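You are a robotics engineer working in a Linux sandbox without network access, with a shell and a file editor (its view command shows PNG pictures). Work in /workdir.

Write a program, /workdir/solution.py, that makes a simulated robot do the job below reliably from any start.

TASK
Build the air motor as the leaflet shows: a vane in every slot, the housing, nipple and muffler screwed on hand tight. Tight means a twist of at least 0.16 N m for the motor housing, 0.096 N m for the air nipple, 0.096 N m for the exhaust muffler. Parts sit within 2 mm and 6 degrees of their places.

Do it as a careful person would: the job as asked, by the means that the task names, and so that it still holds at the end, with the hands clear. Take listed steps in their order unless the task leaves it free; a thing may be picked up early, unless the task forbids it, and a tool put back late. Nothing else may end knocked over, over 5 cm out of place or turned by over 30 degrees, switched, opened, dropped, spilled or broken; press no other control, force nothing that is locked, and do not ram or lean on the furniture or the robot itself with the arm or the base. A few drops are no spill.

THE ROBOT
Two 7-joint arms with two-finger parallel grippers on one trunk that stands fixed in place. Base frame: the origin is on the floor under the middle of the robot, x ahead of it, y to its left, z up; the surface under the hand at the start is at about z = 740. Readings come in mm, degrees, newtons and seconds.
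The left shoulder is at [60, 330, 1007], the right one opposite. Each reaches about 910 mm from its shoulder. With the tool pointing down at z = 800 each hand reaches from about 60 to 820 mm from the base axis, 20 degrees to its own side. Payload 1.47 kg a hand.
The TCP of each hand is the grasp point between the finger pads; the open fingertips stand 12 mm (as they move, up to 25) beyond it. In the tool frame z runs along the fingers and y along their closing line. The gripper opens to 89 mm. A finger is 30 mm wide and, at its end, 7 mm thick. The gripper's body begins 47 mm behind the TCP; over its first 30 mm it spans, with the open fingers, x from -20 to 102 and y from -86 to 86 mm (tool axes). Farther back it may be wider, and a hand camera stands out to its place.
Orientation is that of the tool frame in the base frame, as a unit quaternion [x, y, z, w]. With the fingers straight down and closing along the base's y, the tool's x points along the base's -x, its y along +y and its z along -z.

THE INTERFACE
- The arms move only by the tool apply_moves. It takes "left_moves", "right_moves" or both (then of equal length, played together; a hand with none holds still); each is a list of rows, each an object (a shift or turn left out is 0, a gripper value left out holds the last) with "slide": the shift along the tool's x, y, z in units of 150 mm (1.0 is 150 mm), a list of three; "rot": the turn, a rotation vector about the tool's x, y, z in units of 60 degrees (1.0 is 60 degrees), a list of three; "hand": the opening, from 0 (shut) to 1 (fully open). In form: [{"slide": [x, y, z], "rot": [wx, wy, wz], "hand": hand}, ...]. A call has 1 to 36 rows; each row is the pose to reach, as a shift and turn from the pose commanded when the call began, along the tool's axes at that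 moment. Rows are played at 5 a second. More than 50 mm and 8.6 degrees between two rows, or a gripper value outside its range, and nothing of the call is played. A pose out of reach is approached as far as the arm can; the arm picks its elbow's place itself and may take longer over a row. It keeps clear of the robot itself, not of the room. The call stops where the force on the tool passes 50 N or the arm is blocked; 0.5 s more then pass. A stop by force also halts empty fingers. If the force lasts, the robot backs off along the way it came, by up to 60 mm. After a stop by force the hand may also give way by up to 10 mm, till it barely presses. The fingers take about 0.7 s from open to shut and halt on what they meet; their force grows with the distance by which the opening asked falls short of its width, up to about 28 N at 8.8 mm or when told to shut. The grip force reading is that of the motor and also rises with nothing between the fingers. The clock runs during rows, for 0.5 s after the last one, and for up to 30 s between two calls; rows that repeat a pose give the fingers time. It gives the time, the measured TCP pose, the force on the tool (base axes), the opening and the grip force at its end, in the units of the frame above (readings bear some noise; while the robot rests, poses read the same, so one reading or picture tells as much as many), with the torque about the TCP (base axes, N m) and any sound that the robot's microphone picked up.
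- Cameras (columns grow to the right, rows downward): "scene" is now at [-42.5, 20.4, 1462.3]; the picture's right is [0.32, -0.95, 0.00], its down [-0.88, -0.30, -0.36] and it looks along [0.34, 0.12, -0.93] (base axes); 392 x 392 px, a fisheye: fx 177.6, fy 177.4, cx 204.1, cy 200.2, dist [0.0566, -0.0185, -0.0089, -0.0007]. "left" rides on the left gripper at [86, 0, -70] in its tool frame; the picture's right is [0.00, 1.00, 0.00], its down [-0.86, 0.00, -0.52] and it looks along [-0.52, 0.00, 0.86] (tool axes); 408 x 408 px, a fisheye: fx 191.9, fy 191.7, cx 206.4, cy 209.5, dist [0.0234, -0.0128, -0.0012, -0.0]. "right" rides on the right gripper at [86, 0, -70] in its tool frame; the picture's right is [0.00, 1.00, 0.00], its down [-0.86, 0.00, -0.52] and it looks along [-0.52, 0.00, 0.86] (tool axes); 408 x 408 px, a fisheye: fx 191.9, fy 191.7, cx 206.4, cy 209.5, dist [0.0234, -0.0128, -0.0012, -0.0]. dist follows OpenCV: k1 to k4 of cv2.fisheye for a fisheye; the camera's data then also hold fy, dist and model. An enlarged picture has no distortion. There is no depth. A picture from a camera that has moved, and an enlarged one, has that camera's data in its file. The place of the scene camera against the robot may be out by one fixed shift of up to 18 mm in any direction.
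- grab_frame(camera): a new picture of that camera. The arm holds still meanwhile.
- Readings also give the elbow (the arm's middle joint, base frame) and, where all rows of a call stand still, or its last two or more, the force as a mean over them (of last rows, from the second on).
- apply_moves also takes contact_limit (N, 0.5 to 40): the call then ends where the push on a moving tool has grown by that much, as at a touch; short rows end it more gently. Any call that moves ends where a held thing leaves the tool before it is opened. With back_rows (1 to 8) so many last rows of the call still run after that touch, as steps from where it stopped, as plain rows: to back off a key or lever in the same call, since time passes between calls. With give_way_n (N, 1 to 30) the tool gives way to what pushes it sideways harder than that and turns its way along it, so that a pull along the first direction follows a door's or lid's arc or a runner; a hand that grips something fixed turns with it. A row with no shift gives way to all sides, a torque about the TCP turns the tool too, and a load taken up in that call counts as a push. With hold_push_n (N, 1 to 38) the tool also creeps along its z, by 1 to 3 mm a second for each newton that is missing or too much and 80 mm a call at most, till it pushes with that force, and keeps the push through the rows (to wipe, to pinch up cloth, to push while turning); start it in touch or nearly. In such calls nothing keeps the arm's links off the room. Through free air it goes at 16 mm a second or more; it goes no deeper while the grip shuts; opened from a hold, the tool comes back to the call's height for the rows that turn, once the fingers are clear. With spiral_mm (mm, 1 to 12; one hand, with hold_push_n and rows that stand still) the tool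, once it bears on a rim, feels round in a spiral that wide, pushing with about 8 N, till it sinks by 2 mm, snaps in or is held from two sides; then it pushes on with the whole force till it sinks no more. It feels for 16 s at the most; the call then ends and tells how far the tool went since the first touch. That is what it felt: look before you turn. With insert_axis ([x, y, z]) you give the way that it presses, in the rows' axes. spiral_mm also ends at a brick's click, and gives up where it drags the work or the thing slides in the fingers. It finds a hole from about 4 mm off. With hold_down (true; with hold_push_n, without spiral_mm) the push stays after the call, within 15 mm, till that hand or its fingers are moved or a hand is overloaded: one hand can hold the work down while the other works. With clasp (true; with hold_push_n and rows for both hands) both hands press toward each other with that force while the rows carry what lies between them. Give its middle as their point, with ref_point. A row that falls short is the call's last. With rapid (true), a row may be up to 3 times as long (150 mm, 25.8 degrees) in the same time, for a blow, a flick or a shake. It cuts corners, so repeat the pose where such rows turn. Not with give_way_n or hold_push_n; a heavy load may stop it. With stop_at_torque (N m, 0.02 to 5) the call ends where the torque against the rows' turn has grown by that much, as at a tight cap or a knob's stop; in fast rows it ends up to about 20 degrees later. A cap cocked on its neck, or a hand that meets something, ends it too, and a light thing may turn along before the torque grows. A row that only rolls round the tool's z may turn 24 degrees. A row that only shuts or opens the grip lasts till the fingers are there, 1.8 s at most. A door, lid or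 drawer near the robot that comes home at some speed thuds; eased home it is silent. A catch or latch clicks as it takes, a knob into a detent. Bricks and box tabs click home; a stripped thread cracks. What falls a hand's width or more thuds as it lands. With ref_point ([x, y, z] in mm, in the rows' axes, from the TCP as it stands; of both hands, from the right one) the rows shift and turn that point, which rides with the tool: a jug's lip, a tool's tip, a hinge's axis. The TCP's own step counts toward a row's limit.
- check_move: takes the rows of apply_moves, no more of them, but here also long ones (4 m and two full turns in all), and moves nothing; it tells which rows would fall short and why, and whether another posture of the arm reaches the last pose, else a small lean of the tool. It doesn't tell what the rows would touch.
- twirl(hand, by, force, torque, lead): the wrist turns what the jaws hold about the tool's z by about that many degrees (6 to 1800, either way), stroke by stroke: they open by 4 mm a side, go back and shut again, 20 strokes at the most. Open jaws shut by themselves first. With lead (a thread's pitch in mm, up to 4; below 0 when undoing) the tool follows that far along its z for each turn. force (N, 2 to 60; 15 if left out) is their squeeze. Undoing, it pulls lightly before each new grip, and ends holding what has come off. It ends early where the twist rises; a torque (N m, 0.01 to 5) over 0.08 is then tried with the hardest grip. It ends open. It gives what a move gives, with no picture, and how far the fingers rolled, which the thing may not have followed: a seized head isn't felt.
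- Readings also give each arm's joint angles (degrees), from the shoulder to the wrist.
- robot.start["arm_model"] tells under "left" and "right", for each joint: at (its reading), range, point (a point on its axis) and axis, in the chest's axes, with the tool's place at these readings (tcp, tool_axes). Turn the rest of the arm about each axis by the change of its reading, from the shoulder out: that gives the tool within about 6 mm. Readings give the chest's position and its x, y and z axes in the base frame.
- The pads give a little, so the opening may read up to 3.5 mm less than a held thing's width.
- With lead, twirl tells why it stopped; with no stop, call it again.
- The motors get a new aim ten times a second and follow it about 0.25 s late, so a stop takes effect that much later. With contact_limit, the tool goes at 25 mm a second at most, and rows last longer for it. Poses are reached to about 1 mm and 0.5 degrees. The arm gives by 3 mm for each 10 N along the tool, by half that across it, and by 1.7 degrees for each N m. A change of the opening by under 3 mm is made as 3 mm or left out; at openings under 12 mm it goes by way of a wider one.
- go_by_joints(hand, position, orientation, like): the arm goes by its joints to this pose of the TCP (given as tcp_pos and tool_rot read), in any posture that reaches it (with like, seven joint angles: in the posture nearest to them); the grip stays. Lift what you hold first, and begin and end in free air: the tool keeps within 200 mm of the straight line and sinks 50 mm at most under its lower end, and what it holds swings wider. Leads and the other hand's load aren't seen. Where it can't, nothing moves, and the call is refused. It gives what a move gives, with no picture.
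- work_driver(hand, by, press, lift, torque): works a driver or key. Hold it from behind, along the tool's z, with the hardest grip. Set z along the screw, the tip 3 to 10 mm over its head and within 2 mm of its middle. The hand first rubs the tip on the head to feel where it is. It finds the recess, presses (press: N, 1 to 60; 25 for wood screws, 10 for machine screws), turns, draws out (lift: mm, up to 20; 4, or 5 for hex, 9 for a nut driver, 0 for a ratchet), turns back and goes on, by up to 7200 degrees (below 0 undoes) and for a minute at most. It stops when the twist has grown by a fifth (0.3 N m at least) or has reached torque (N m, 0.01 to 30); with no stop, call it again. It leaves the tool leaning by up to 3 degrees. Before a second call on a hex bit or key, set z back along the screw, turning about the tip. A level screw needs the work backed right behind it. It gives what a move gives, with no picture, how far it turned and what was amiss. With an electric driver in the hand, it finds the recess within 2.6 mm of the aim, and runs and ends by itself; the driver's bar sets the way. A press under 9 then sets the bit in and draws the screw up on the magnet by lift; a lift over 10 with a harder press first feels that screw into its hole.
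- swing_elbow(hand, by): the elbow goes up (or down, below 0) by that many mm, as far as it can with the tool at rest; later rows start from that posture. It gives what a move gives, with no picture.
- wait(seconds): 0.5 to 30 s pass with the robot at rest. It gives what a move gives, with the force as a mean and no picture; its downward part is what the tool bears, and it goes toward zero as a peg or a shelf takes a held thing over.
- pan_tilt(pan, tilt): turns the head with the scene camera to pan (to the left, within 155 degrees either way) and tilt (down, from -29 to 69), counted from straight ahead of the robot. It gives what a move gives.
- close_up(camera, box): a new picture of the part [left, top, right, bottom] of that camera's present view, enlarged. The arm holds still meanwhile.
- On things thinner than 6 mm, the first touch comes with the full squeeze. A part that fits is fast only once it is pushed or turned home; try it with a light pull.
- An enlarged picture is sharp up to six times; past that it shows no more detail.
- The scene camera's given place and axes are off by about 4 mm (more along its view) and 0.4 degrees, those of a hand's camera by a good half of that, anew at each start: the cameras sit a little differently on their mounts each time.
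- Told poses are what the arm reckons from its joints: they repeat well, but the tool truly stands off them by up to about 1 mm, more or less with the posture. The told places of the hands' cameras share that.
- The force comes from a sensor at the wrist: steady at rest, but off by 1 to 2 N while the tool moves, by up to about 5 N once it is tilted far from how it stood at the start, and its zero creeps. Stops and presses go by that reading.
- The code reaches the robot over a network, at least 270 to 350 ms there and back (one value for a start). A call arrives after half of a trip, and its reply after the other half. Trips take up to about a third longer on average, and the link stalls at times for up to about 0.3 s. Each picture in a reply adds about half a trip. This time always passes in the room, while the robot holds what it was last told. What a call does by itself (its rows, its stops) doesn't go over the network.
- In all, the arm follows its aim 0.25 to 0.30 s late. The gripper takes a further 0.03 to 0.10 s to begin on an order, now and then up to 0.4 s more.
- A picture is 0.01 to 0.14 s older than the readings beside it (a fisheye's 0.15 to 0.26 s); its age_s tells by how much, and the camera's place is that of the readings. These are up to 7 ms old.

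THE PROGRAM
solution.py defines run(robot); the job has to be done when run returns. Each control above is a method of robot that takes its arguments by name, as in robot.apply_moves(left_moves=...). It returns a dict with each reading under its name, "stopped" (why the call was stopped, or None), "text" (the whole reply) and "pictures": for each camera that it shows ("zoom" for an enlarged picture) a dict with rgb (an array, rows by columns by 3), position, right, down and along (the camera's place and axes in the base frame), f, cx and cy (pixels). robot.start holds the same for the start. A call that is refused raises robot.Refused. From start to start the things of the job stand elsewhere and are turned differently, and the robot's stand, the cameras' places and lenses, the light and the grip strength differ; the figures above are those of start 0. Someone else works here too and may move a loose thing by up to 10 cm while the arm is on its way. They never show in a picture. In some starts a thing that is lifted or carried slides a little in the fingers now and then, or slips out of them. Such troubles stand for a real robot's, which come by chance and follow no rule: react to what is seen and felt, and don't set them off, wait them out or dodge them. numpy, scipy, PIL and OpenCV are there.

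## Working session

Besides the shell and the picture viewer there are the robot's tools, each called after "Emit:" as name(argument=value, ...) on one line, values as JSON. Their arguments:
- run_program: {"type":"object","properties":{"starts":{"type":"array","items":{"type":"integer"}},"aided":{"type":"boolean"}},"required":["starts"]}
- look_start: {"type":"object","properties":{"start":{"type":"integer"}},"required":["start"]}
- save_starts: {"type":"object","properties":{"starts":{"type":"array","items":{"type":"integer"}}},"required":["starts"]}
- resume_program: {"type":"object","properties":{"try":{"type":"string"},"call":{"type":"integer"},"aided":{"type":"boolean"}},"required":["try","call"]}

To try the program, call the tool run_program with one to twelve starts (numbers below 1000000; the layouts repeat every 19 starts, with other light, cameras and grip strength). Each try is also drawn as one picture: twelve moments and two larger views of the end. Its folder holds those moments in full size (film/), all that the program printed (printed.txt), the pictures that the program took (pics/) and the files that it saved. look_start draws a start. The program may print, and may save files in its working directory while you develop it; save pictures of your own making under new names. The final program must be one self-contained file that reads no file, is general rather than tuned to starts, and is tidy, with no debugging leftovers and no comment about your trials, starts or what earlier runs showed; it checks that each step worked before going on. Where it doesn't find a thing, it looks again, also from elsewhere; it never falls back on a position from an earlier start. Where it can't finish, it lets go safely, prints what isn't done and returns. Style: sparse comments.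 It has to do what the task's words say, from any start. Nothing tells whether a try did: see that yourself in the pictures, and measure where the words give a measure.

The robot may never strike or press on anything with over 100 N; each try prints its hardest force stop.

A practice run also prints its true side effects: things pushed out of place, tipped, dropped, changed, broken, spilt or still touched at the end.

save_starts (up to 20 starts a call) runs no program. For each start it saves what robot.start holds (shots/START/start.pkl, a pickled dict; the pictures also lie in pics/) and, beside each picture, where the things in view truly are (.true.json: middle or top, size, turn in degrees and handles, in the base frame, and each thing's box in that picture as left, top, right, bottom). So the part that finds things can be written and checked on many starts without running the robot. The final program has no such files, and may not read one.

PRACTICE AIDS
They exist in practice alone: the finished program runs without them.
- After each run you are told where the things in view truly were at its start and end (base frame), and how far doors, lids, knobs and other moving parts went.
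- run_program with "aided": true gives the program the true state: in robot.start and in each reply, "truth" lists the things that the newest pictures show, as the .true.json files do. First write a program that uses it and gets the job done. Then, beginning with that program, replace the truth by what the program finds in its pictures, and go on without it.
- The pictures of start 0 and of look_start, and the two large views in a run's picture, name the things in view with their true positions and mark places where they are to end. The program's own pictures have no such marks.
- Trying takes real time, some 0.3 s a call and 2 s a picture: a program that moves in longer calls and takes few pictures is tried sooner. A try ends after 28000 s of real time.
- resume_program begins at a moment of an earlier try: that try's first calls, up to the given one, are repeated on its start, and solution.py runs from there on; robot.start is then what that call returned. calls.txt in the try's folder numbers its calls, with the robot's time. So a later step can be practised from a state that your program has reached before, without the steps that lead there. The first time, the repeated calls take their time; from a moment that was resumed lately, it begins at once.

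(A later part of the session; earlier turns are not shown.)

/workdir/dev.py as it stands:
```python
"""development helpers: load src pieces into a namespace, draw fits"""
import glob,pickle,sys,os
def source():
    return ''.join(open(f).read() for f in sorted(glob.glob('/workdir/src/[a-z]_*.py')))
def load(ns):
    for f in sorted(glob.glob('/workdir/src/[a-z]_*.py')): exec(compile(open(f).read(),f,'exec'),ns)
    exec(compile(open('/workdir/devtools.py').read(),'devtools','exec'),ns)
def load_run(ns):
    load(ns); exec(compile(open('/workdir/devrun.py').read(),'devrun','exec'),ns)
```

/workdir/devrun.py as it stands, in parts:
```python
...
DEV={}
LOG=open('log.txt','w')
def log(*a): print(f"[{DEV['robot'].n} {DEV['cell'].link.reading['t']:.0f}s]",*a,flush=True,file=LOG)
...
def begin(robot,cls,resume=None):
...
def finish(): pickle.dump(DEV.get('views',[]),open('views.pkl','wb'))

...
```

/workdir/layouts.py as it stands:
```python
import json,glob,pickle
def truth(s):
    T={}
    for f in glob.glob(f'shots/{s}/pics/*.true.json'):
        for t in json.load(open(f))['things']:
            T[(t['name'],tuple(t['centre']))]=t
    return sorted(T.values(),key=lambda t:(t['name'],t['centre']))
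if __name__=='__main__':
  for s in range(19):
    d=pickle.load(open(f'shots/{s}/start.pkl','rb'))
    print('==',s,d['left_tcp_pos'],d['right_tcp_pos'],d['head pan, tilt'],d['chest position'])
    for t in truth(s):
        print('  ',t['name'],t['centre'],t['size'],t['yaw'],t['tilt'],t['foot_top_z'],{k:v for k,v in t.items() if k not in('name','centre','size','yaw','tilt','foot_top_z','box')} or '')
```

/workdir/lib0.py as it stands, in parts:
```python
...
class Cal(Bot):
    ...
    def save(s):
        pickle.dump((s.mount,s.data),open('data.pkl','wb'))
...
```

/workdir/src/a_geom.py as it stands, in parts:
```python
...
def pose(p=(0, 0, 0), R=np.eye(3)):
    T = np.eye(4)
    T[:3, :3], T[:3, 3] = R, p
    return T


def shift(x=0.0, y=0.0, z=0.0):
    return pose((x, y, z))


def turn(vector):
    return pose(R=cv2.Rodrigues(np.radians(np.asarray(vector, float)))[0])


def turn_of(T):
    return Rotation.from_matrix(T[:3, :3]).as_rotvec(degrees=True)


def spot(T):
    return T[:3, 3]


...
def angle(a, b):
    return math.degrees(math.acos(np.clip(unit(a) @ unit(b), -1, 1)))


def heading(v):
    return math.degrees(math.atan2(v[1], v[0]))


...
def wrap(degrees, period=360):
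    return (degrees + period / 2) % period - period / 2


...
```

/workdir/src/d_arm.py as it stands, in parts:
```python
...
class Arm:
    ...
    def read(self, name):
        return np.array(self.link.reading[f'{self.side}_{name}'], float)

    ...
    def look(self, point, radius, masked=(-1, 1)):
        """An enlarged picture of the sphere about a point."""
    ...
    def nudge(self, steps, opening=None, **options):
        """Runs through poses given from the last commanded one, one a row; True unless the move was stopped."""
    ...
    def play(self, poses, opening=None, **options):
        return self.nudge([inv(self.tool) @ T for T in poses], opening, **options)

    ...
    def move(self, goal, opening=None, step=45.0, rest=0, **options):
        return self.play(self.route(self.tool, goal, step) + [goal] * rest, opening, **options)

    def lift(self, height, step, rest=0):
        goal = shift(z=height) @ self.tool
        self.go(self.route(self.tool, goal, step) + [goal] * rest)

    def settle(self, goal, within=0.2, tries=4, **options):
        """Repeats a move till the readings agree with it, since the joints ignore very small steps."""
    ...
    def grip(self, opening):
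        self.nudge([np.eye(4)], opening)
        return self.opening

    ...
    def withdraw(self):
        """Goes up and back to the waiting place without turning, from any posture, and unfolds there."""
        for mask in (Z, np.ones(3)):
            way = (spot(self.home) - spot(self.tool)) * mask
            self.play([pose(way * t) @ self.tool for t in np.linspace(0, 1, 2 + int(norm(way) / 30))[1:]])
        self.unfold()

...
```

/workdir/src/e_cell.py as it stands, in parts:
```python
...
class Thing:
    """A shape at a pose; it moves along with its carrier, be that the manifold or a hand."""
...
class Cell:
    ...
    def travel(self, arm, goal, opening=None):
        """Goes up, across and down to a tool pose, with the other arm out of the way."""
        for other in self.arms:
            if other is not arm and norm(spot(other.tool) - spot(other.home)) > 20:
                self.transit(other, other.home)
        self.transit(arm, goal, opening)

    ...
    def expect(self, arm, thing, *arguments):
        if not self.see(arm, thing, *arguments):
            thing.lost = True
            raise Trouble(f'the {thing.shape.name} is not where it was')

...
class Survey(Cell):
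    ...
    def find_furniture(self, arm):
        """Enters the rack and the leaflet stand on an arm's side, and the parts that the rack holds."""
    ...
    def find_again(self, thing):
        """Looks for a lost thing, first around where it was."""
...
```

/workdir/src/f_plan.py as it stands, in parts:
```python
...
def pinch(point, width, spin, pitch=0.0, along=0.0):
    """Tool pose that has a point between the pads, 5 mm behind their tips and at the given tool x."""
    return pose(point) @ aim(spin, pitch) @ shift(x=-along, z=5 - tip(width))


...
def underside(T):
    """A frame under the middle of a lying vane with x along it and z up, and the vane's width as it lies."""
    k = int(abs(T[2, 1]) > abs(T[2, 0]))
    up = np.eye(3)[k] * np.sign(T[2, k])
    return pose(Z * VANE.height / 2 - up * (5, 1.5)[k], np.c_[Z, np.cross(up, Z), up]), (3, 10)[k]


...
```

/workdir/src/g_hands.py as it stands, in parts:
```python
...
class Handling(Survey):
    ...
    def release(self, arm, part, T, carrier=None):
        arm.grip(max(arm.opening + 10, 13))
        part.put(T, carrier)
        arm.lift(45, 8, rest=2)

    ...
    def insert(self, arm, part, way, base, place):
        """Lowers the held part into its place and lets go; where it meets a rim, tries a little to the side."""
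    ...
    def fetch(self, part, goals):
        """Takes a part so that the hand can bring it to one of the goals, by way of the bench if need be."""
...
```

```bash
cd /workdir; sed -n '12,$p' runs/027_start16/log.txt | cut -c1-200; sed -n '11,$p' runs/027_start17/log.txt | cut -c1-220;  cat runs/027_start18/log.txt | cut -c1-330
```

```text
[62 111s] GRIP 0 0 4.0 [0.   0.12 0.33] 26.0 None
[64 113s] slid 0.94 0.95
[64 113s] held bearing 0.94 [530.51 -133.25 767.38] h-0.0 z(-0.2,-0.2) d [-0.04  0.01 -0.26] r [ 0.2 -0.2  0. ]
[64 113s] [([530.0, -133.0, 771.0], 0), ([530.0, -189.0, 768.0], 0)]
[65 116s] PUSH [0.9  0.52 0.33] [0. 0. 0.] 26.0
[66 116s] slid 0.94 0.95
[66 116s] held bearing 0.94 [531.26 -133.29 764.42] h-0.0 z(-0.1,-0.3) d [ 0.08  0.   -0.14] r [-0.  0. -0.]
[66 116s] [([531.0, -133.0, 768.0], 0), ([530.0, -189.0, 768.0], 0)]
[73 126s] GRIP 0 0 5.0 [ 0.62  0.22 -0.53] 26.0 None
[75 128s] slid 0.95 0.95
[75 128s] held bearing 0.95 [530.04 -133.28 767.17] h-0.1 z(0.3,-0.4) d [-0.41  0.04 -0.38] r [-0.3 -0.4 -0. ]
[75 128s] [([530.0, -133.0, 771.0], 1), ([530.0, -189.0, 768.0], 0)]
[76 131s] PUSH [ 0.72  0.42 -0.43] [0.3 0.1 0. ] 26.0
[77 131s] slid 0.94 0.96
[77 131s] held bearing 0.94 [530.75 -133.07 764.37] h-0.1 z(0.0,-0.4) d [ 0.12 -0.01 -0.3 ] r [ 0.2 -0.2  0. ]
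[77 131s] [([530.0, -133.0, 768.0], 0), ([530.0, -189.0, 768.0], 0)]
[84 140s] STOP stopped in row 1 (right hand): the held thing left the tool; the commanded pose is now the measured one
[84 142s] GRIP 0 0 5.6 [-0.18 -0.18 -0.23] 0.0 stopped in row 1 (right hand): the held thing left the tool; the commanded pose is now the measured one
[91 152s] GRIP 0 0 6.2 [-0.08  0.22 -0.33] 0.0 None
[96 159s] see bearing 0.19 [530.61 -141.20 763.99] h-0.1 z(0.0,0.0) d [ 0.64 34.72 24.  ] r [-0.  0.  0.]
Traceback (most recent call last):
  File "solution.py", line 62, in run
    c.survey(); (bearings if x<560 else vanes)(c)
                ~~~~~~~~~~~~~~~~~~~~~~~~~~~~~~^^^
  File "solution.py", line 8, in bearings
    c.travel(arm,shift(z=40)@tool(8,16),16); c.expect(arm,b,12)
                                             ~~~~~~~~^^^^^^^^^^
  File "/workdir/src/e_cell.py", line 117, in expect
    raise Trouble(f'the {thing.shape.name} is not where it was')
<run_path>.Trouble: the bearing is not where it was
[57 98s] ======== drop [491.43 49.74 748.00] h20.0 z(0.0,0.0)
[57 98s] plan vane left [501.98 136.48 796.03] h180.0 z(0.0,-0.0) [482.97 46.66 800.14] h-160.0 z(0.0,0.0)
[60 105s] see vane 0.85 [511.15 134.59 743.90] h-0.3 z(0.1,-0.1) d [  0.18 -91.88   3.91] r [ 0.1  0.1 -0.3]
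[66 114s] down off [0.31 0.   0.16] [0.  0.2 0.3] F [ 0.1  0.  -0.4] 
[69 118s] grip off [ 0.41 -0.1  -1.04] [0.  0.2 0.3] F [ 0.   0.3 -0.1] 2.7 
[77 133s] confirm vane 0.77 [502.30 20.17 741.11] h-159.6 z(-17.9,46.4) d [0. 0. 0.] r [ 0. -0.  0.]
[78 133s] confirm vane 0.00 [499.05 262.88 754.00] h0.0 z(0.0,0.0) d [0. 0. 0.] r [0. 0. 0.]
[79 133s] confirm vane 0.00 [500.96 291.54 754.00] h0.0 z(0.0,0.0) d [0. 0. 0.] r [0. 0. 0.]
[88 146s] inspect vane 0.79 [491.98 49.21 740.98] h19.4 z(19.0,-54.0) seed [496.74  34.58 740.  ]
[88 146s] [([510.0, 315.0, 762.0], 0), ([510.0, 279.0, 762.0], 0), ([510.0, 243.0, 762.0], 0), ([510.0, 207.0, 762.0], 0), ([510.0, 171.0, 762.0], 0), ([497.0, 32.0, 741.0], 90)]
[88 146s] plan vane left [493.12 44.39 765.46] h109.4 z(1.1,0.7) [493.12 44.39 765.46] h109.4 z(1.1,0.7)
[91 159s] see vane 0.81 [492.15 47.47 741.11] h19.2 z(18.8,-54.1) d [ 0.17 -1.75  0.13] r [-1.   0.1 -0.3]
[93 163s] down off [ 1.03 -0.64  0.12] [-0.   0.  -0.2] F [ 0.2 -0.3  0.2] 
[96 167s] touch off [ 0.03 -0.44  0.42] [-0.  -0.4  0.2] F [0.2 0.3 0.3] stopped in row 6 (left hand): the force on the tool changed by as much as was asked; the commanded pose now lies on the row's line, as far along as
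[97 169s] grip off [ 0.13 -0.74  1.92] [-0.2 -0.2  0.2] F [-0.5  0.1  3.2] 0.0 
[97 169s] TROUBLE the fingers missed the vane
[98 170s] ======== drop [491.43 -10.26 748.00] h100.0 z(0.0,0.0)
[98 170s] plan vane left [493.31 43.07 765.67] h109.2 z(1.0,-0.3) [493.31 43.07 765.67] h109.2 z(1.0,-0.3)
[101 174s] see vane 0.56 [501.40 50.60 741.04] h18.2 z(17.9,-54.4) d [ 9.24  3.13 -0.07] r [ 0.2 -1.3 -0.9]
[101 174s] TROUBLE the vane has moved
[102 176s] ======== drop [491.43 89.74 748.00] h-40.0 z(0.0,0.0)
[102 176s] plan vane left [501.93 46.09 765.60] h108.2 z(2.3,-0.1) [501.93 46.09 765.60] h108.2 z(2.3,-0.1)
[105 180s] see vane 0.81 [502.09 51.32 741.50] h18.5 z(18.2,-54.3) d [0.69 0.72 0.47] r [-0.1  1.   0.3]
[107 184s] down off [ 0.16 -0.62  0.4 ] [0.  0.2 0.1] F [0.5 0.2 0. ] 
[110 189s] touch off [0.06 0.18 0.7 ] [ 0.1 -0.3  0.1] F [0.3 0.  0.5] stopped in row 9 (left hand): the force on the tool changed by as much as was asked; the commanded pose now lies on the row's line, as far along as t
[111 190s] grip off [ 0.26 -0.22  1.9 ] [ 0.  -0.4  0.1] F [ 0.9 -0.1  2.6] 0.0 
[111 190s] TROUBLE the fingers missed the vane
[13 31s] STAGES (520, 30, 900) [[-0.2, 0.1, -0.3], [-0.0, 0.0, -0.2], [0.3, -0.5, -0.1], [-0.2, -0.4, 0.2], [0.3, 0.4, 0.2]]
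[19 43s] STAGES (520, 30, 900) [[-0.3, 0.0, -1.0], [-0.2, -0.1, 0.9], [0.4, -0.1, -0.3], [0.1, -0.1, 0.0], [0.3, -0.2, 0.1]]
[25 54s] STAGES (520, 30, 900) [[0.2, -0.2, -0.2], [0.0, 0.7, -0.1], [0.7, -0.3, 0.4], [0.1, 0.3, -0.4], [-0.9, -0.3, -0.2]]
[31 65s] STAGES (520, 30, 900) [[-0.0, 0.2, -0.4], [0.1, -0.2, 0.2], [0.4, 0.5, -0.1], [-0.4, -0.2, 0.1], [0.2, -0.0, 0.1]]
[46 83s] STEPS (520, 30, 900) [1. 0. 0.] [[0.0, 0.1, -0.1], [1.2, 0.3, -0.2], [1.1, 0.3, -0.2], [1.1, 0.3, -0.2], [1.1, 0.3, -0.2], [2.1, 0.6, 0.0], [2.0, 0.5, 0.0], [2.0, 0.5, 0.0], [2.0, 0.5, 0.0], [1.1, 0.3, 0.0], [1.1, 0.3, 0.0], [1.1, 0.3, 0.0], [0.0, 0.1, 0.1], [0.0, 0.2, 0.1]]
[60 100s] STEPS (520, 30, 900) [0. 1. 0.] [[0.0, -0.1, 0.0], [0.0, -0.1, 0.0], [0.2, 1.2, -0.1], [0.2, 1.1, -0.1], [0.2, 1.1, -0.1], [0.2, 1.1, -0.1], [0.0, 2.0, -0.1], [0.0, 1.9, -0.1], [0.0, 0.8, -0.1], [0.0, 0.8, 0.0], [0.0, 0.8, 0.0], [0.0, 0.8, 0.0], [0.1, -0.1, -0.1], [0.1, 0.0, 0.0]]
[67 120s] STAGES (670, -20, 900) [[0.4, -0.1, 0.2], [-0.3, 0.2, 0.0], [0.0, -0.3, -0.2], [-0.2, 0.2, 0.1], [-0.2, 0.3, 0.0]]
[73 131s] STAGES (670, -20, 900) [[-1.9, 1.1, -0.8], [-0.2, 0.2, -0.1], [0.5, -0.7, 0.6], [1.2, -0.4, 0.4], [0.2, -0.5, -0.2]]
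[79 142s] STAGES (670, -20, 900) [[-1.6, 2.0, 2.8], [-0.5, 0.2, 0.4], [0.4, -0.2, -0.4], [0.5, -0.3, 0.3], [-0.6, 0.3, 0.4]]
[85 155s] STAGES (670, -20, 900) [[-0.4, 0.4, -0.4], [0.7, -0.0, 0.1], [-0.1, 0.1, 0.4], [-0.6, 0.1, -0.1], [0.1, 0.4, -0.1]]
[100 173s] STEPS (670, -20, 900) [1. 0. 0.] [[1.0, 0.3, 0.7], [0.9, 0.3, 0.7], [0.9, 0.3, 0.7], [1.8, 0.8, 0.2], [1.7, 0.7, 0.2], [1.8, 0.7, 0.1], [1.8, 0.7, 0.2], [1.8, 0.7, 0.2], [1.8, 0.7, 0.2], [1.8, 0.7, 0.2], [1.8, 0.7, 0.2], [1.0, 0.6, 0.4], [1.0, 0.5, 0.4], [1.0, 0.5, 0.4]]
[114 190s] STEPS (670, -20, 900) [0. 1. 0.] [[0.0, 0.0, 0.0], [-0.6, 1.0, -0.1], [-0.5, 1.0, 0.0], [-0.5, 1.0, 0.0], [-0.3, 1.8, 0.3], [-0.3, 1.8, 0.1], [-0.3, 1.8, 0.1], [-0.3, 1.8, 0.1], [-0.3, 1.8, 0.1], [-0.3, 1.8, 0.1], [-0.2, 0.8, -0.3], [-0.2, 0.8, -0.1], [-0.2, 0.8, -0.2], [0.0, -0.2, -0.2]]
[121 205s] STAGES (620, 130, 900) [[-0.3, -0.7, 0.0], [0.5, 0.1, 0.1], [0.1, 0.3, -0.1], [-0.7, -0.1, 0.6], [0.5, -0.1, -0.3]]
[127 217s] STAGES (620, 130, 900) [[0.5, 0.3, -0.9], [-0.8, -0.4, 0.8], [0.8, 0.0, 0.1], [-0.3, -0.8, -1.0], [0.2, 0.3, 0.4]]
[133 228s] STAGES (620, 130, 900) [[0.3, 0.0, -0.7], [-0.1, 0.2, 0.2], [-0.3, 0.4, 0.5], [-0.1, 0.1, 0.1], [0.1, -0.7, -0.5]]
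[139 240s] STAGES (620, 130, 900) [[0.2, 0.7, -0.5], [0.0, -0.5, -0.4], [-0.1, 0.1, 0.8], [0.1, -0.2, -0.3], [0.3, 0.3, -0.2]]
[154 258s] STEPS (620, 130, 900) [1. 0. 0.] [[1.0, 0.2, -0.2], [0.9, 0.2, -0.1], [0.9, 0.2, -0.1], [2.3, 0.3, -0.3], [2.3, 0.3, -0.2], [2.3, 0.3, -0.2], [3.3, 0.6, -0.2], [3.3, 0.6, -0.1], [2.0, 0.4, -0.2], [2.0, 0.3, -0.2], [2.0, 0.3, -0.2], [1.2, 0.3, -0.1], [1.2, 0.3, -0.1], [1.2, 0.3, -0.1]]
[168 274s] STEPS (620, 130, 900) [0. 1. 0.] [[0.0, 0.0, 0.0], [0.0, 0.0, 0.0], [-0.9, 0.3, -0.1], [-0.9, 0.4, -0.1], [-1.0, 1.4, -0.3], [-1.0, 1.3, -0.3], [-0.9, 1.4, -0.3], [-1.0, 1.3, -0.3], [-0.9, 1.4, -0.3], [-1.0, 1.3, -0.3], [-0.7, 0.2, -0.1], [-0.7, 0.2, -0.1], [-0.7, 0.2, -0.1], [-0.6, -0.7, -0.1]]
```

```bash
cd /workdir && grep TOUCH runs/027_start16/log.txt | cut -c1-120; cat > solution.py <<'E'
import sys,os; sys.path.insert(0,'/workdir')
import dev; dev.load_run(globals())
from layouts import truth as saved
def tru(name): return [t for t in truth() or [] if t['name']==name]
V={1:(0,-13,0,6,7),2:(0,0,0,6,0),3:(0,0,0,15,7),4:(45,0,0,6,7),5:(45,0,0,6,0),6:(30,0,0,6,7),7:(0,0,90,6,32),8:(0,0,0,0,7),9:(45,0,0,0,7),10:(0,-13,0,12,4),11:(60,0,0,6,7),12:(15,0,0,6,7)}
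def flat(T):
    under,_=underside(T); U=T@under
    return pose([*spot(U)[:2],740])@turn(Z*heading(U[:3,0]))
def vanes(c,order):
    arm=c.arms[0]; x,y=620,-20
    for a in c.arms: a.withdraw()
    c.centre=np.array([x,y,740.]); c.things=[Thing(MANIFOLD,shift(x,y,740)@turn(Z*90))]
    c.find_furniture(arm); vane=c.all(VANE)[0]
    goal=shift(500,70,744)@turn(Z*0)
    c.fetch(vane,[(goal,0)])
    c.travel(arm,shift(z=4)@goal@turn(X*20)@inv(vane.local)); c.release(arm,vane,goal); vane.lost=True
    for k in order:
      try:
        pitch,along,spin,press,ask=V[k]; log('=========',k,V[k])
        if vane.lost: c.find_again(vane)
        U=flat(vane.frame)
        if abs(wrap(heading(U[:3,0])-spin-90))>95 : U=U@turn(Z*180)
        w=35.6 if spin else 10
        def tool(U): return U@pinch((0,0,5.5),w,spin,pitch,11.5 if pitch else along) if not pitch else U@pinch((0,0,5.5),w,spin,pitch,11.5)
        t=tool(U)
        c.travel(arm,shift(z=40)@t,w+10); before=U; c.expect(arm,vane,12)
        U=flat(vane.frame); U=min((U,U@turn(Z*180)),key=lambda S:angle(S[:3,0],before[:3,0])); t=tool(U)
        arm.move(shift(z=8)@t,step=8,rest=1); arm.settle(shift(z=8)@t,.5)
        arm.play([shift(z=z)@t for z in np.arange(7,-5,-1.)],contact_limit=4); log('touch',spot(arm.tool)-spot(t),turn_of(arm.tool@inv(t)),arm.read('ft_force'),arm.opening)
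        if press: arm.play([shift(z=-0.3*press)@arm.tool]*2); log('press',spot(arm.tool)-spot(t),arm.read('ft_force'))
        if ask: arm.grip(w+3); log('near',arm.opening,arm.read('grasp_force'))
        arm.grip(ask); log('grip',arm.opening,arm.read('grasp_force'),spot(arm.tool)-spot(t),arm.read('ft_force'),c.link.reading['stopped'])
        got=arm.opening>w-2
        arm.move(shift(z=15)@arm.tool,step=4,rest=2); log('lift',arm.opening,arm.read('grasp_force'),c.link.reading['stopped'])
        v=arm.look(vane.middle+Z*15,30); Image.fromarray(v.rgb).save(f'g{k}.jpg'); log([(t['centre'],t['tilt']) for t in tru('rotor vane') if t['centre'][1]<120])
        if got:
            arm.nudge([turn(Z*8),turn(Z*16),turn(Z*8),np.eye(4)]); arm.grip(0); log('full',arm.opening,c.link.reading['stopped'])
        arm.move(shift(z=2)@t,step=4,rest=1); arm.grip(w+10); arm.lift(40,10,rest=2)
        if not c.see(arm,vane,15): vane.lost=True
      except Trouble as t:
        log('TROUBLE',t)
def run(robot):
    c=begin(robot,Job,None); DEV['cap']=420; s=int(os.getcwd().split('start')[-1])
    try: vanes(c,{17:(1,2,3,8),36:(4,9,5,6),55:(7,10,12,11),74:(8,6,1,4)}[s])
    except Exception: traceback.print_exc(file=LOG); print('CRASH')
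    finish()
E
```

```text
[56 102s] TOUCH 0 0 0.33 [0.1 0.  0.5] 16.0 [([530.0, -133.0, 768.0], 0), ([530.0, -189.0, 768.0], 0)]
```

Emit:
run_program(starts=[17,36,55,74], aided=true)

```text
start 17: the program ran to its end; ended at 193 s after 129 calls; force stops 0; side effects: none; picture: runs/028_start17/film.png
truly, at the start (base frame, mm): motor bearing middle [630.0, -233.0, 768.0], turned -90.0 degrees; motor bearing middle [630.0, -289.0, 768.0], turned -90.0 degrees; cylinder liner middle [402.0, 129.0, 758.0], turned -47.0 degrees; slotted rotor middle [448.0, -9.0, 780.0], turned 164.0 degrees; rotor vane middle [510.0, 315.0, 762.0], turned 0.0 degrees; rotor vane middle [510.0, 279.0, 762.0], turned 0.0 degrees; rotor vane middle [510.0, 243.0, 762.0], turned 0.0 degrees; rotor vane middle [510.0, 207.0, 762.0], turned 0.0 degrees; rotor vane middle [510.0, 171.0, 762.0], turned 0.0 degrees; rotor vane middle [510.0, 135.0, 762.0], turned 0.0 degrees; end plate middle [651.0, 323.0, 747.0], turned 25.0 degrees; motor housing middle [515.0, -136.0, 774.0], turned -158.0 degrees; air nipple middle [503.0, -281.0, 748.0], turned -169.0 degrees; exhaust muffler middle [417.0, -299.0, 748.0], turned 52.0 degrees; motor manifold middle [620.0, -20.0, 777.0], turned -90.0 degrees; fuse leaflet middle [826.0, -240.0, 873.0], turned 90.0 degrees
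truly, at the end (base frame, mm): motor bearing middle [630.0, -233.0, 768.0], turned -90.0 degrees; motor bearing middle [630.0, -289.0, 768.0], turned -90.0 degrees; cylinder liner middle [402.0, 129.0, 758.0], turned -47.0 degrees; slotted rotor middle [448.0, -9.0, 780.0], turned 164.0 degrees; rotor vane middle [511.0, 54.0, 741.0], turned -13.0 degrees; end plate middle [651.0, 323.0, 747.0], turned 25.0 degrees; motor housing middle [515.0, -136.0, 774.0], turned -158.0 degrees; air nipple middle [503.0, -281.0, 748.0], turned -169.0 degrees; exhaust muffler middle [417.0, -299.0, 748.0], turned 52.0 degrees; motor manifold middle [620.0, -20.0, 777.0], turned -90.0 degrees; motor leaflet middle [807.0, 202.0, 873.0], turned -91.0 degrees; fuse leaflet middle [826.0, -240.0, 873.0], turned 90.0 degrees

start 36: the program ran to its end; ended at 172 s after 105 calls; force stops 0; side effects: none; picture: runs/028_start36/film.png
truly, at the start (base frame, mm): motor bearing middle [630.0, -233.0, 768.0], turned -90.0 degrees; motor bearing middle [630.0, -289.0, 768.0], turned -90.0 degrees; cylinder liner middle [402.0, 129.0, 758.0], turned -47.0 degrees; slotted rotor middle [448.0, -9.0, 780.0], turned 164.0 degrees; rotor vane middle [510.0, 315.0, 762.0], turned 0.0 degrees; rotor vane middle [510.0, 279.0, 762.0], turned 0.0 degrees; rotor vane middle [510.0, 243.0, 762.0], turned 0.0 degrees; rotor vane middle [510.0, 207.0, 762.0], turned 0.0 degrees; rotor vane middle [510.0, 171.0, 762.0], turned 0.0 degrees; rotor vane middle [510.0, 135.0, 762.0], turned 0.0 degrees; end plate middle [651.0, 323.0, 747.0], turned 25.0 degrees; motor housing middle [515.0, -136.0, 774.0], turned -158.0 degrees; air nipple middle [503.0, -281.0, 748.0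], turned -169.0 degrees; exhaust muffler middle [417.0, -299.0, 748.0], turned 52.0 degrees; motor manifold middle [620.0, -20.0, 777.0], turned -90.0 degrees; motor leaflet middle [807.0, 202.0, 873.0], turned -91.0 degrees
truly, at the end (base frame, mm): motor bearing middle [630.0, -233.0, 768.0], turned -90.0 degrees; motor bearing middle [630.0, -289.0, 768.0], turned -90.0 degrees; cylinder liner middle [402.0, 129.0, 758.0], turned -47.0 degrees; slotted rotor middle [447.0, -10.0, 780.0], turned 161.0 degrees; rotor vane middle [487.0, 57.0, 741.0], turned 1.0 degrees; end plate middle [651.0, 323.0, 747.0], turned 25.0 degrees; motor housing middle [515.0, -136.0, 774.0], turned -158.0 degrees; air nipple middle [503.0, -281.0, 748.0], turned -169.0 degrees; exhaust muffler middle [417.0, -299.0, 748.0], turned 52.0 degrees; motor manifold middle [620.0, -20.0, 777.0], turned -90.0 degrees; motor leaflet middle [807.0, 202.0, 873.0], turned -91.0 degrees

start 55: the program ran to its end; ended at 172 s after 106 calls; force stops 1, the hardest at 50 N; side effects: none; picture: runs/028_start55/film.png
truly, at the start (base frame, mm): motor bearing middle [630.0, -233.0, 768.0], turned -90.0 degrees; motor bearing middle [630.0, -289.0, 768.0], turned -90.0 degrees; cylinder liner middle [402.0, 129.0, 758.0], turned -47.0 degrees; slotted rotor middle [448.0, -9.0, 780.0], turned 164.0 degrees; rotor vane middle [510.0, 315.0, 762.0], turned 0.0 degrees; rotor vane middle [510.0, 279.0, 762.0], turned 0.0 degrees; rotor vane middle [510.0, 243.0, 762.0], turned 0.0 degrees; rotor vane middle [510.0, 207.0, 762.0], turned 0.0 degrees; rotor vane middle [510.0, 171.0, 762.0], turned 0.0 degrees; rotor vane middle [510.0, 135.0, 762.0], turned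 0.0 degrees; end plate middle [651.0, 323.0, 747.0], turned 25.0 degrees; motor housing middle [515.0, -136.0, 774.0], turned -158.0 degrees; air nipple middle [503.0, -281.0, 748.0], turned -169.0 degrees; exhaust muffler middle [417.0, -299.0, 748.0], turned 52.0 degrees; motor manifold middle [620.0, -20.0, 777.0], turned -90.0 degrees; motor leaflet middle [807.0, 202.0, 873.0], turned -91.0 degrees
truly, at the end (base frame, mm): motor bearing middle [630.0, -233.0, 768.0], turned -90.0 degrees; motor bearing middle [630.0, -289.0, 768.0], turned -90.0 degrees; cylinder liner middle [402.0, 129.0, 758.0], turned -47.0 degrees; slotted rotor middle [448.0, -9.0, 780.0], turned 164.0 degrees; rotor vane middle [510.0, 171.0, 762.0], turned 0.0 degrees; rotor vane middle [508.0, 54.0, 741.0], turned 1.0 degrees; end plate middle [651.0, 323.0, 747.0], turned 25.0 degrees; motor housing middle [515.0, -136.0, 774.0], turned -158.0 degrees; air nipple middle [503.0, -281.0, 748.0], turned -169.0 degrees; exhaust muffler middle [417.0, -299.0, 748.0], turned 52.0 degrees; motor manifold middle [620.0, -20.0, 777.0], turned -90.0 degrees; motor leaflet middle [807.0, 202.0, 873.0], turned -91.0 degrees; fuse leaflet middle [826.0, -240.0, 873.0], turned 90.0 degrees

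start 74: the program ran to its end; ended at 178 s after 106 calls; force stops 1, the hardest at 62 N; side effects: none; picture: runs/028_start74/film.png
truly, at the start (base frame, mm): motor bearing middle [630.0, -233.0, 768.0], turned -90.0 degrees; motor bearing middle [630.0, -289.0, 768.0], turned -90.0 degrees; cylinder liner middle [402.0, 129.0, 758.0], turned -47.0 degrees; slotted rotor middle [448.0, -9.0, 780.0], turned 164.0 degrees; rotor vane middle [510.0, 315.0, 762.0], turned 0.0 degrees; rotor vane middle [510.0, 279.0, 762.0], turned 0.0 degrees; rotor vane middle [510.0, 243.0, 762.0], turned 0.0 degrees; rotor vane middle [510.0, 207.0, 762.0], turned 0.0 degrees; rotor vane middle [510.0, 171.0, 762.0], turned 0.0 degrees; rotor vane middle [510.0, 135.0, 762.0], turned 0.0 degrees; end plate middle [651.0, 323.0, 747.0], turned 25.0 degrees; motor housing middle [515.0, -136.0, 774.0], turned -158.0 degrees; air nipple middle [503.0, -281.0, 748.0], turned -169.0 degrees; exhaust muffler middle [417.0, -299.0, 748.0], turned 52.0 degrees; motor manifold middle [620.0, -20.0, 777.0], turned -90.0 degrees; motor leaflet middle [807.0, 202.0, 873.0], turned -91.0 degrees
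truly, at the end (base frame, mm): motor bearing middle [630.0, -233.0, 768.0], turned -90.0 degrees; motor bearing middle [630.0, -289.0, 768.0], turned -90.0 degrees; cylinder liner middle [402.0, 129.0, 758.0], turned -47.0 degrees; slotted rotor middle [449.0, -9.0, 780.0], turned 161.0 degrees; rotor vane middle [495.0, 53.0, 741.0], turned 0.0 degrees; end plate middle [651.0, 323.0, 747.0], turned 25.0 degrees; motor housing middle [515.0, -140.0, 774.0], turned -157.0 degrees; air nipple middle [503.0, -281.0, 748.0], turned -169.0 degrees; exhaust muffler middle [417.0, -299.0, 748.0], turned 52.0 degrees; motor manifold middle [620.0, -20.0, 777.0], turned -90.0 degrees; motor leaflet middle [807.0, 202.0, 873.0], turned -91.0 degrees; fuse leaflet middle [826.0, -240.0, 873.0], turned 90.0 degrees
```

```bash
cd /workdir; for s in 17 36 55 74; do echo "#### $s"; sed -n '/=========/,$p' runs/028_start$s/log.txt | grep -v "see vane\|confirm\|inspect" | cut -c1-170; done
```

```text
#### 17
[25 44s] ========= 1 (0, -13, 0, 6, 7)
[49 81s] touch [-0.15 -0.14  0.49] [-0.08  0.08 -0.04] [0.2 0.2 0.3] 20.3
[50 83s] press [ 0.05 -0.24  0.39] [-0.8  1.2  3.7]
[51 84s] near 12.5 0.9
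[52 85s] grip 10.5 7.9 [ 1.15 -0.44  0.29] [-0.8  0.9  3.6] None
[53 85s] STOP stopped in row 4 (left hand): the held thing left the tool; the commanded pose is now the measured one
[53 86s] lift 7.0 0.1 stopped in row 4 (left hand): the held thing left the tool; the commanded pose is now the measured one
[54 86s] [([499.0, 53.0, 741.0], 90)]
[56 90s] full 0.0 None
[60 95s] ========= 2 (0, 0, 0, 6, 0)
[69 109s] touch [0.04 0.34 0.59] [-0.16 -0.16 -0.32] [0.1 0.2 0.4] 19.9
[70 110s] press [0.14 0.24 0.49] [-0.8  0.9  3.8]
[71 112s] grip 10.5 27.8 [ 0.24 -0.16  0.39] [-0.8  0.7  3.8] None
[72 114s] lift 10.5 28.3 None
[73 114s] [([500.0, 54.0, 754.0], 90)]
[74 114s] STOP stopped in row 4 (left hand): the held thing left the tool; the commanded pose is now the measured one
[75 117s] full 0.0 None
[79 122s] ========= 3 (0, 0, 0, 15, 7)
[103 158s] touch [-0.18  0.28  0.69] [-0.5  -0.1  -0.27] [-0.3 -0.1  0. ] 19.5
[104 159s] press [0.22 0.08 0.49] [-2.4  1.4  7.3]
[105 161s] near 12.9 1.0
[106 162s] grip 10.5 11.6 [ 0.02 -0.32  0.39] [-1.6  0.4  7.2] None
[107 162s] STOP stopped in row 4 (left hand): the held thing left the tool; the commanded pose is now the measured one
[107 163s] lift 5.9 0.1 stopped in row 4 (left hand): the held thing left the tool; the commanded pose is now the measured one
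[108 163s] [([508.0, 55.0, 741.0], 90)]
[110 167s] full 0.0 None
[114 171s] ========= 8 (0, 0, 0, 0, 7)
[119 181s] touch [-0.1   0.14  0.19] [ 0.14 -0.18 -0.1 ] [-0.1 -0.1  0.1] 19.9
[120 182s] near 12.9 0.1
[121 184s] grip 10.5 14.7 [-0.1   0.14  0.29] [ 0.2  0.  -0.2] None
[122 184s] STOP stopped in row 2 (left hand): the held thing left the tool; the commanded pose is now the measured one
[122 184s] lift 6.6 0.0 stopped in row 2 (left hand): the held thing left the tool; the commanded pose is now the measured one
[123 184s] [([505.0, 55.0, 741.0], 90)]
[125 188s] full 0.0 None
#### 36
[27 49s] ========= 4 (45, 0, 0, 6, 7)
[50 88s] touch [-0.05 -0.07  3.32] [-0.18  0.53 -0.23] [-0.7 -0.2 -0.2] 20.0
[51 89s] press [ 0.15 -0.27  3.32] [-1.   0.5  3.1]
[52 91s] near 13.3 0.0
[53 92s] grip 6.4 0.0 [-0.05 -0.17  3.62] [0.  0.5 3.2] None
[54 94s] lift 6.4 0.0 None
[55 94s] [([499.0, 57.0, 741.0], 90)]
[59 100s] ========= 9 (45, 0, 0, 0, 7)
[68 115s] touch [ 1.21 -0.27  3.32] [-0.36  0.32 -0.02] [-0.6  0.5  0.3] 19.6
[69 116s] near 12.3 0.0
[70 117s] grip 7.2 0.0 [0.11 0.33 3.82] [0.4 0.2 1.4] None
[71 119s] lift 7.2 0.0 None
[72 119s] [([497.0, 57.0, 741.0], 90)]
[76 126s] ========= 5 (45, 0, 0, 6, 0)
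[81 135s] touch [ 0.79 -0.7   3.32] [-0.36  0.54 -0.05] [-0.2  0.   0. ] 20.0
[82 136s] press [0.99 0.3  3.02] [0.  0.8 3.6]
[83 138s] grip 0.0 21.2 [ 0.49 -0.1   3.12] [0.  0.3 2.8] None
[84 140s] lift 0.0 21.5 None
[85 140s] [([492.0, 56.0, 741.0], 90)]
[89 146s] ========= 6 (30, 0, 0, 6, 7)
[94 156s] touch [-0.3  -0.29  1.22] [-0.    0.06 -0.01] [-0.4  0.2  0.5] 20.0
[95 158s] press [-0.2  -0.29  1.12] [-1.8  1.3  4.4]
[96 160s] near 13.3 0.1
[97 161s] grip 10.4 14.4 [-0.5  -1.19  0.82] [-0.9 -0.7  4.1] None
[98 163s] lift 10.4 14.4 None
[99 163s] [([487.0, 58.0, 754.0], 90)]
[101 167s] full 10.4 None
#### 55
[24 43s] ========= 7 (0, 0, 90, 6, 32)
[44 79s] touch [ 0.41  0.79 -1.76] [0.23 0.11 0.17] [0.  0.2 0.5] 45.6
[45 80s] press [ 0.61 -0.11 -2.16] [-0.8  0.6  3.5]
[46 81s] near 36.0 0.0
[47 83s] grip 34.0 6.2 [ 0.91 -1.51  0.84] [-2.7 -0.6  9.1] None
[48 83s] STOP stopped in row 4 (left hand): the held thing left the tool; the commanded pose is now the measured one
[48 85s] lift 31.2 0.0 stopped in row 4 (left hand): the held thing left the tool; the commanded pose is now the measured one
[49 85s] [([500.0, 53.0, 741.0], 90)]
[51 88s] full 0.0 None
[55 93s] ========= 10 (0, -13, 0, 12, 4)
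[64 110s] touch [-0.37  0.51 -0.61] [ 0.32 -0.33 -0.04] [ 0.  -0.1  0.3] 19.6
[65 112s] press [ 0.13  0.41 -0.71] [-3.   2.6  7.9]
[66 113s] near 13.6 1.1
[67 114s] grip 10.4 22.7 [-0.27 -0.69 -1.01] [-1.9  0.7  5.5] None
[68 114s] STOP stopped in row 4 (left hand): the held thing left the tool; the commanded pose is now the measured one
[68 116s] lift 3.2 0.0 stopped in row 4 (left hand): the held thing left the tool; the commanded pose is now the measured one
[69 116s] [([507.0, 54.0, 741.0], 90)]
[71 119s] full 0.0 None
[75 124s] ========= 12 (15, 0, 0, 6, 7)
[80 134s] touch [-0.05  0.63 -0.11] [ 0.29 -0.36  0.05] [0.  0.  0.3] 20.0
[81 135s] press [ 0.15  0.63 -0.21] [-1.2  1.3  3.8]
[82 137s] near 13.6 0.7
[83 138s] grip 10.4 15.6 [-0.15 -0.27 -0.31] [-1.3 -0.3  3.8] None
[84 140s] lift 10.4 14.5 None
[85 140s] [([508.0, 54.0, 754.0], 90)]
[87 143s] full 10.4 None
[91 148s] ========= 11 (60, 0, 0, 6, 7)
[96 156s] STOP stopped in row 2 (left hand): the force on the tool passed its limit at 50 N (the readings are from after the stop); the commanded pose is now the measured
[97 159s] touch [ 6.05 -4.65 18.93] [-2.88 -0.35 -0.47] [ 0.2 -0.5 -0.1] 20.0
[98 160s] press [ 7.05 -4.65 17.93] [-0.5 -0.8  2.5]
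[99 162s] near 13.2 0.0
[100 163s] grip 6.4 0.1 [ 6.95 -4.55 17.73] [-0.8  0.7  3.7] None
[101 165s] lift 6.4 0.0 None
[102 165s] [([508.0, 54.0, 741.0], 90)]
#### 74
[25 46s] ========= 8 (0, 0, 0, 0, 7)
[45 82s] touch [0.25 0.35 0.29] [ 0.08 -0.08 -0.01] [-0.3 -0.2  0.5] 20.3
[46 83s] near 13.3 0.2
[47 84s] grip 10.5 9.1 [0.25 0.35 0.39] [-0.1  0.1  0.4] None
[48 84s] STOP stopped in row 3 (left hand): the held thing left the tool; the commanded pose is now the measured one
[48 86s] lift 6.6 0.0 stopped in row 3 (left hand): the held thing left the tool; the commanded pose is now the measured one
[49 86s] [([499.0, 52.0, 741.0], 90)]
[51 89s] full 0.0 None
[55 94s] ========= 6 (30, 0, 0, 6, 7)
[64 111s] touch [-0.11  0.19  1.22] [-0.    0.01  0.03] [-0.1 -0.2  0.3] 19.9
[65 112s] press [-0.11  0.19  1.22] [-1.7  1.3  4.5]
[66 114s] near 13.3 1.0
[67 115s] grip 10.5 10.2 [ 0.39 -0.71  1.12] [-1.5  1.1  4.5] None
[68 117s] lift 10.5 10.2 None
[69 117s] [([495.0, 52.0, 755.0], 90)]
[71 121s] full 10.5 None
[75 126s] ========= 1 (0, -13, 0, 6, 7)
[80 137s] touch [ 0.78 -0.26  0.29] [-0.   0.   0.1] [0.2 0.1 0.6] 19.6
[81 138s] press [ 0.78 -0.26  0.19] [0.5 0.9 3.4]
[82 140s] near 12.9 0.0
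[83 142s] grip 10.5 7.8 [ 0.28 -0.46 -0.11] [-1.1 -0.3  3.7] None
[84 142s] STOP stopped in row 4 (left hand): the held thing left the tool; the commanded pose is now the measured one
[84 143s] lift 7.3 0.1 stopped in row 4 (left hand): the held thing left the tool; the commanded pose is now the measured one
[85 143s] [([496.0, 53.0, 741.0], 90)]
[87 147s] full 0.0 None
[91 152s] ========= 4 (45, 0, 0, 6, 7)
[96 161s] STOP stopped in row 2 (left hand): the force on the tool passed its limit at 62 N (the readings are from after the stop); the commanded pose is now the measured
[97 165s] touch [1.65 3.04 4.92] [ 0.44 -0.84 -0.  ] [-0.5  0.3  0.9] 19.9
[98 166s] press [1.95 2.74 4.42] [-1.1  1.1  3.6]
[99 167s] near 12.9 0.0
[100 169s] grip 8.0 0.1 [2.45 2.64 4.52] [0.1 0.  2.3] None
[101 171s] lift 8.0 0.1 None
[102 171s] [([495.0, 53.0, 741.0], 90)]
```

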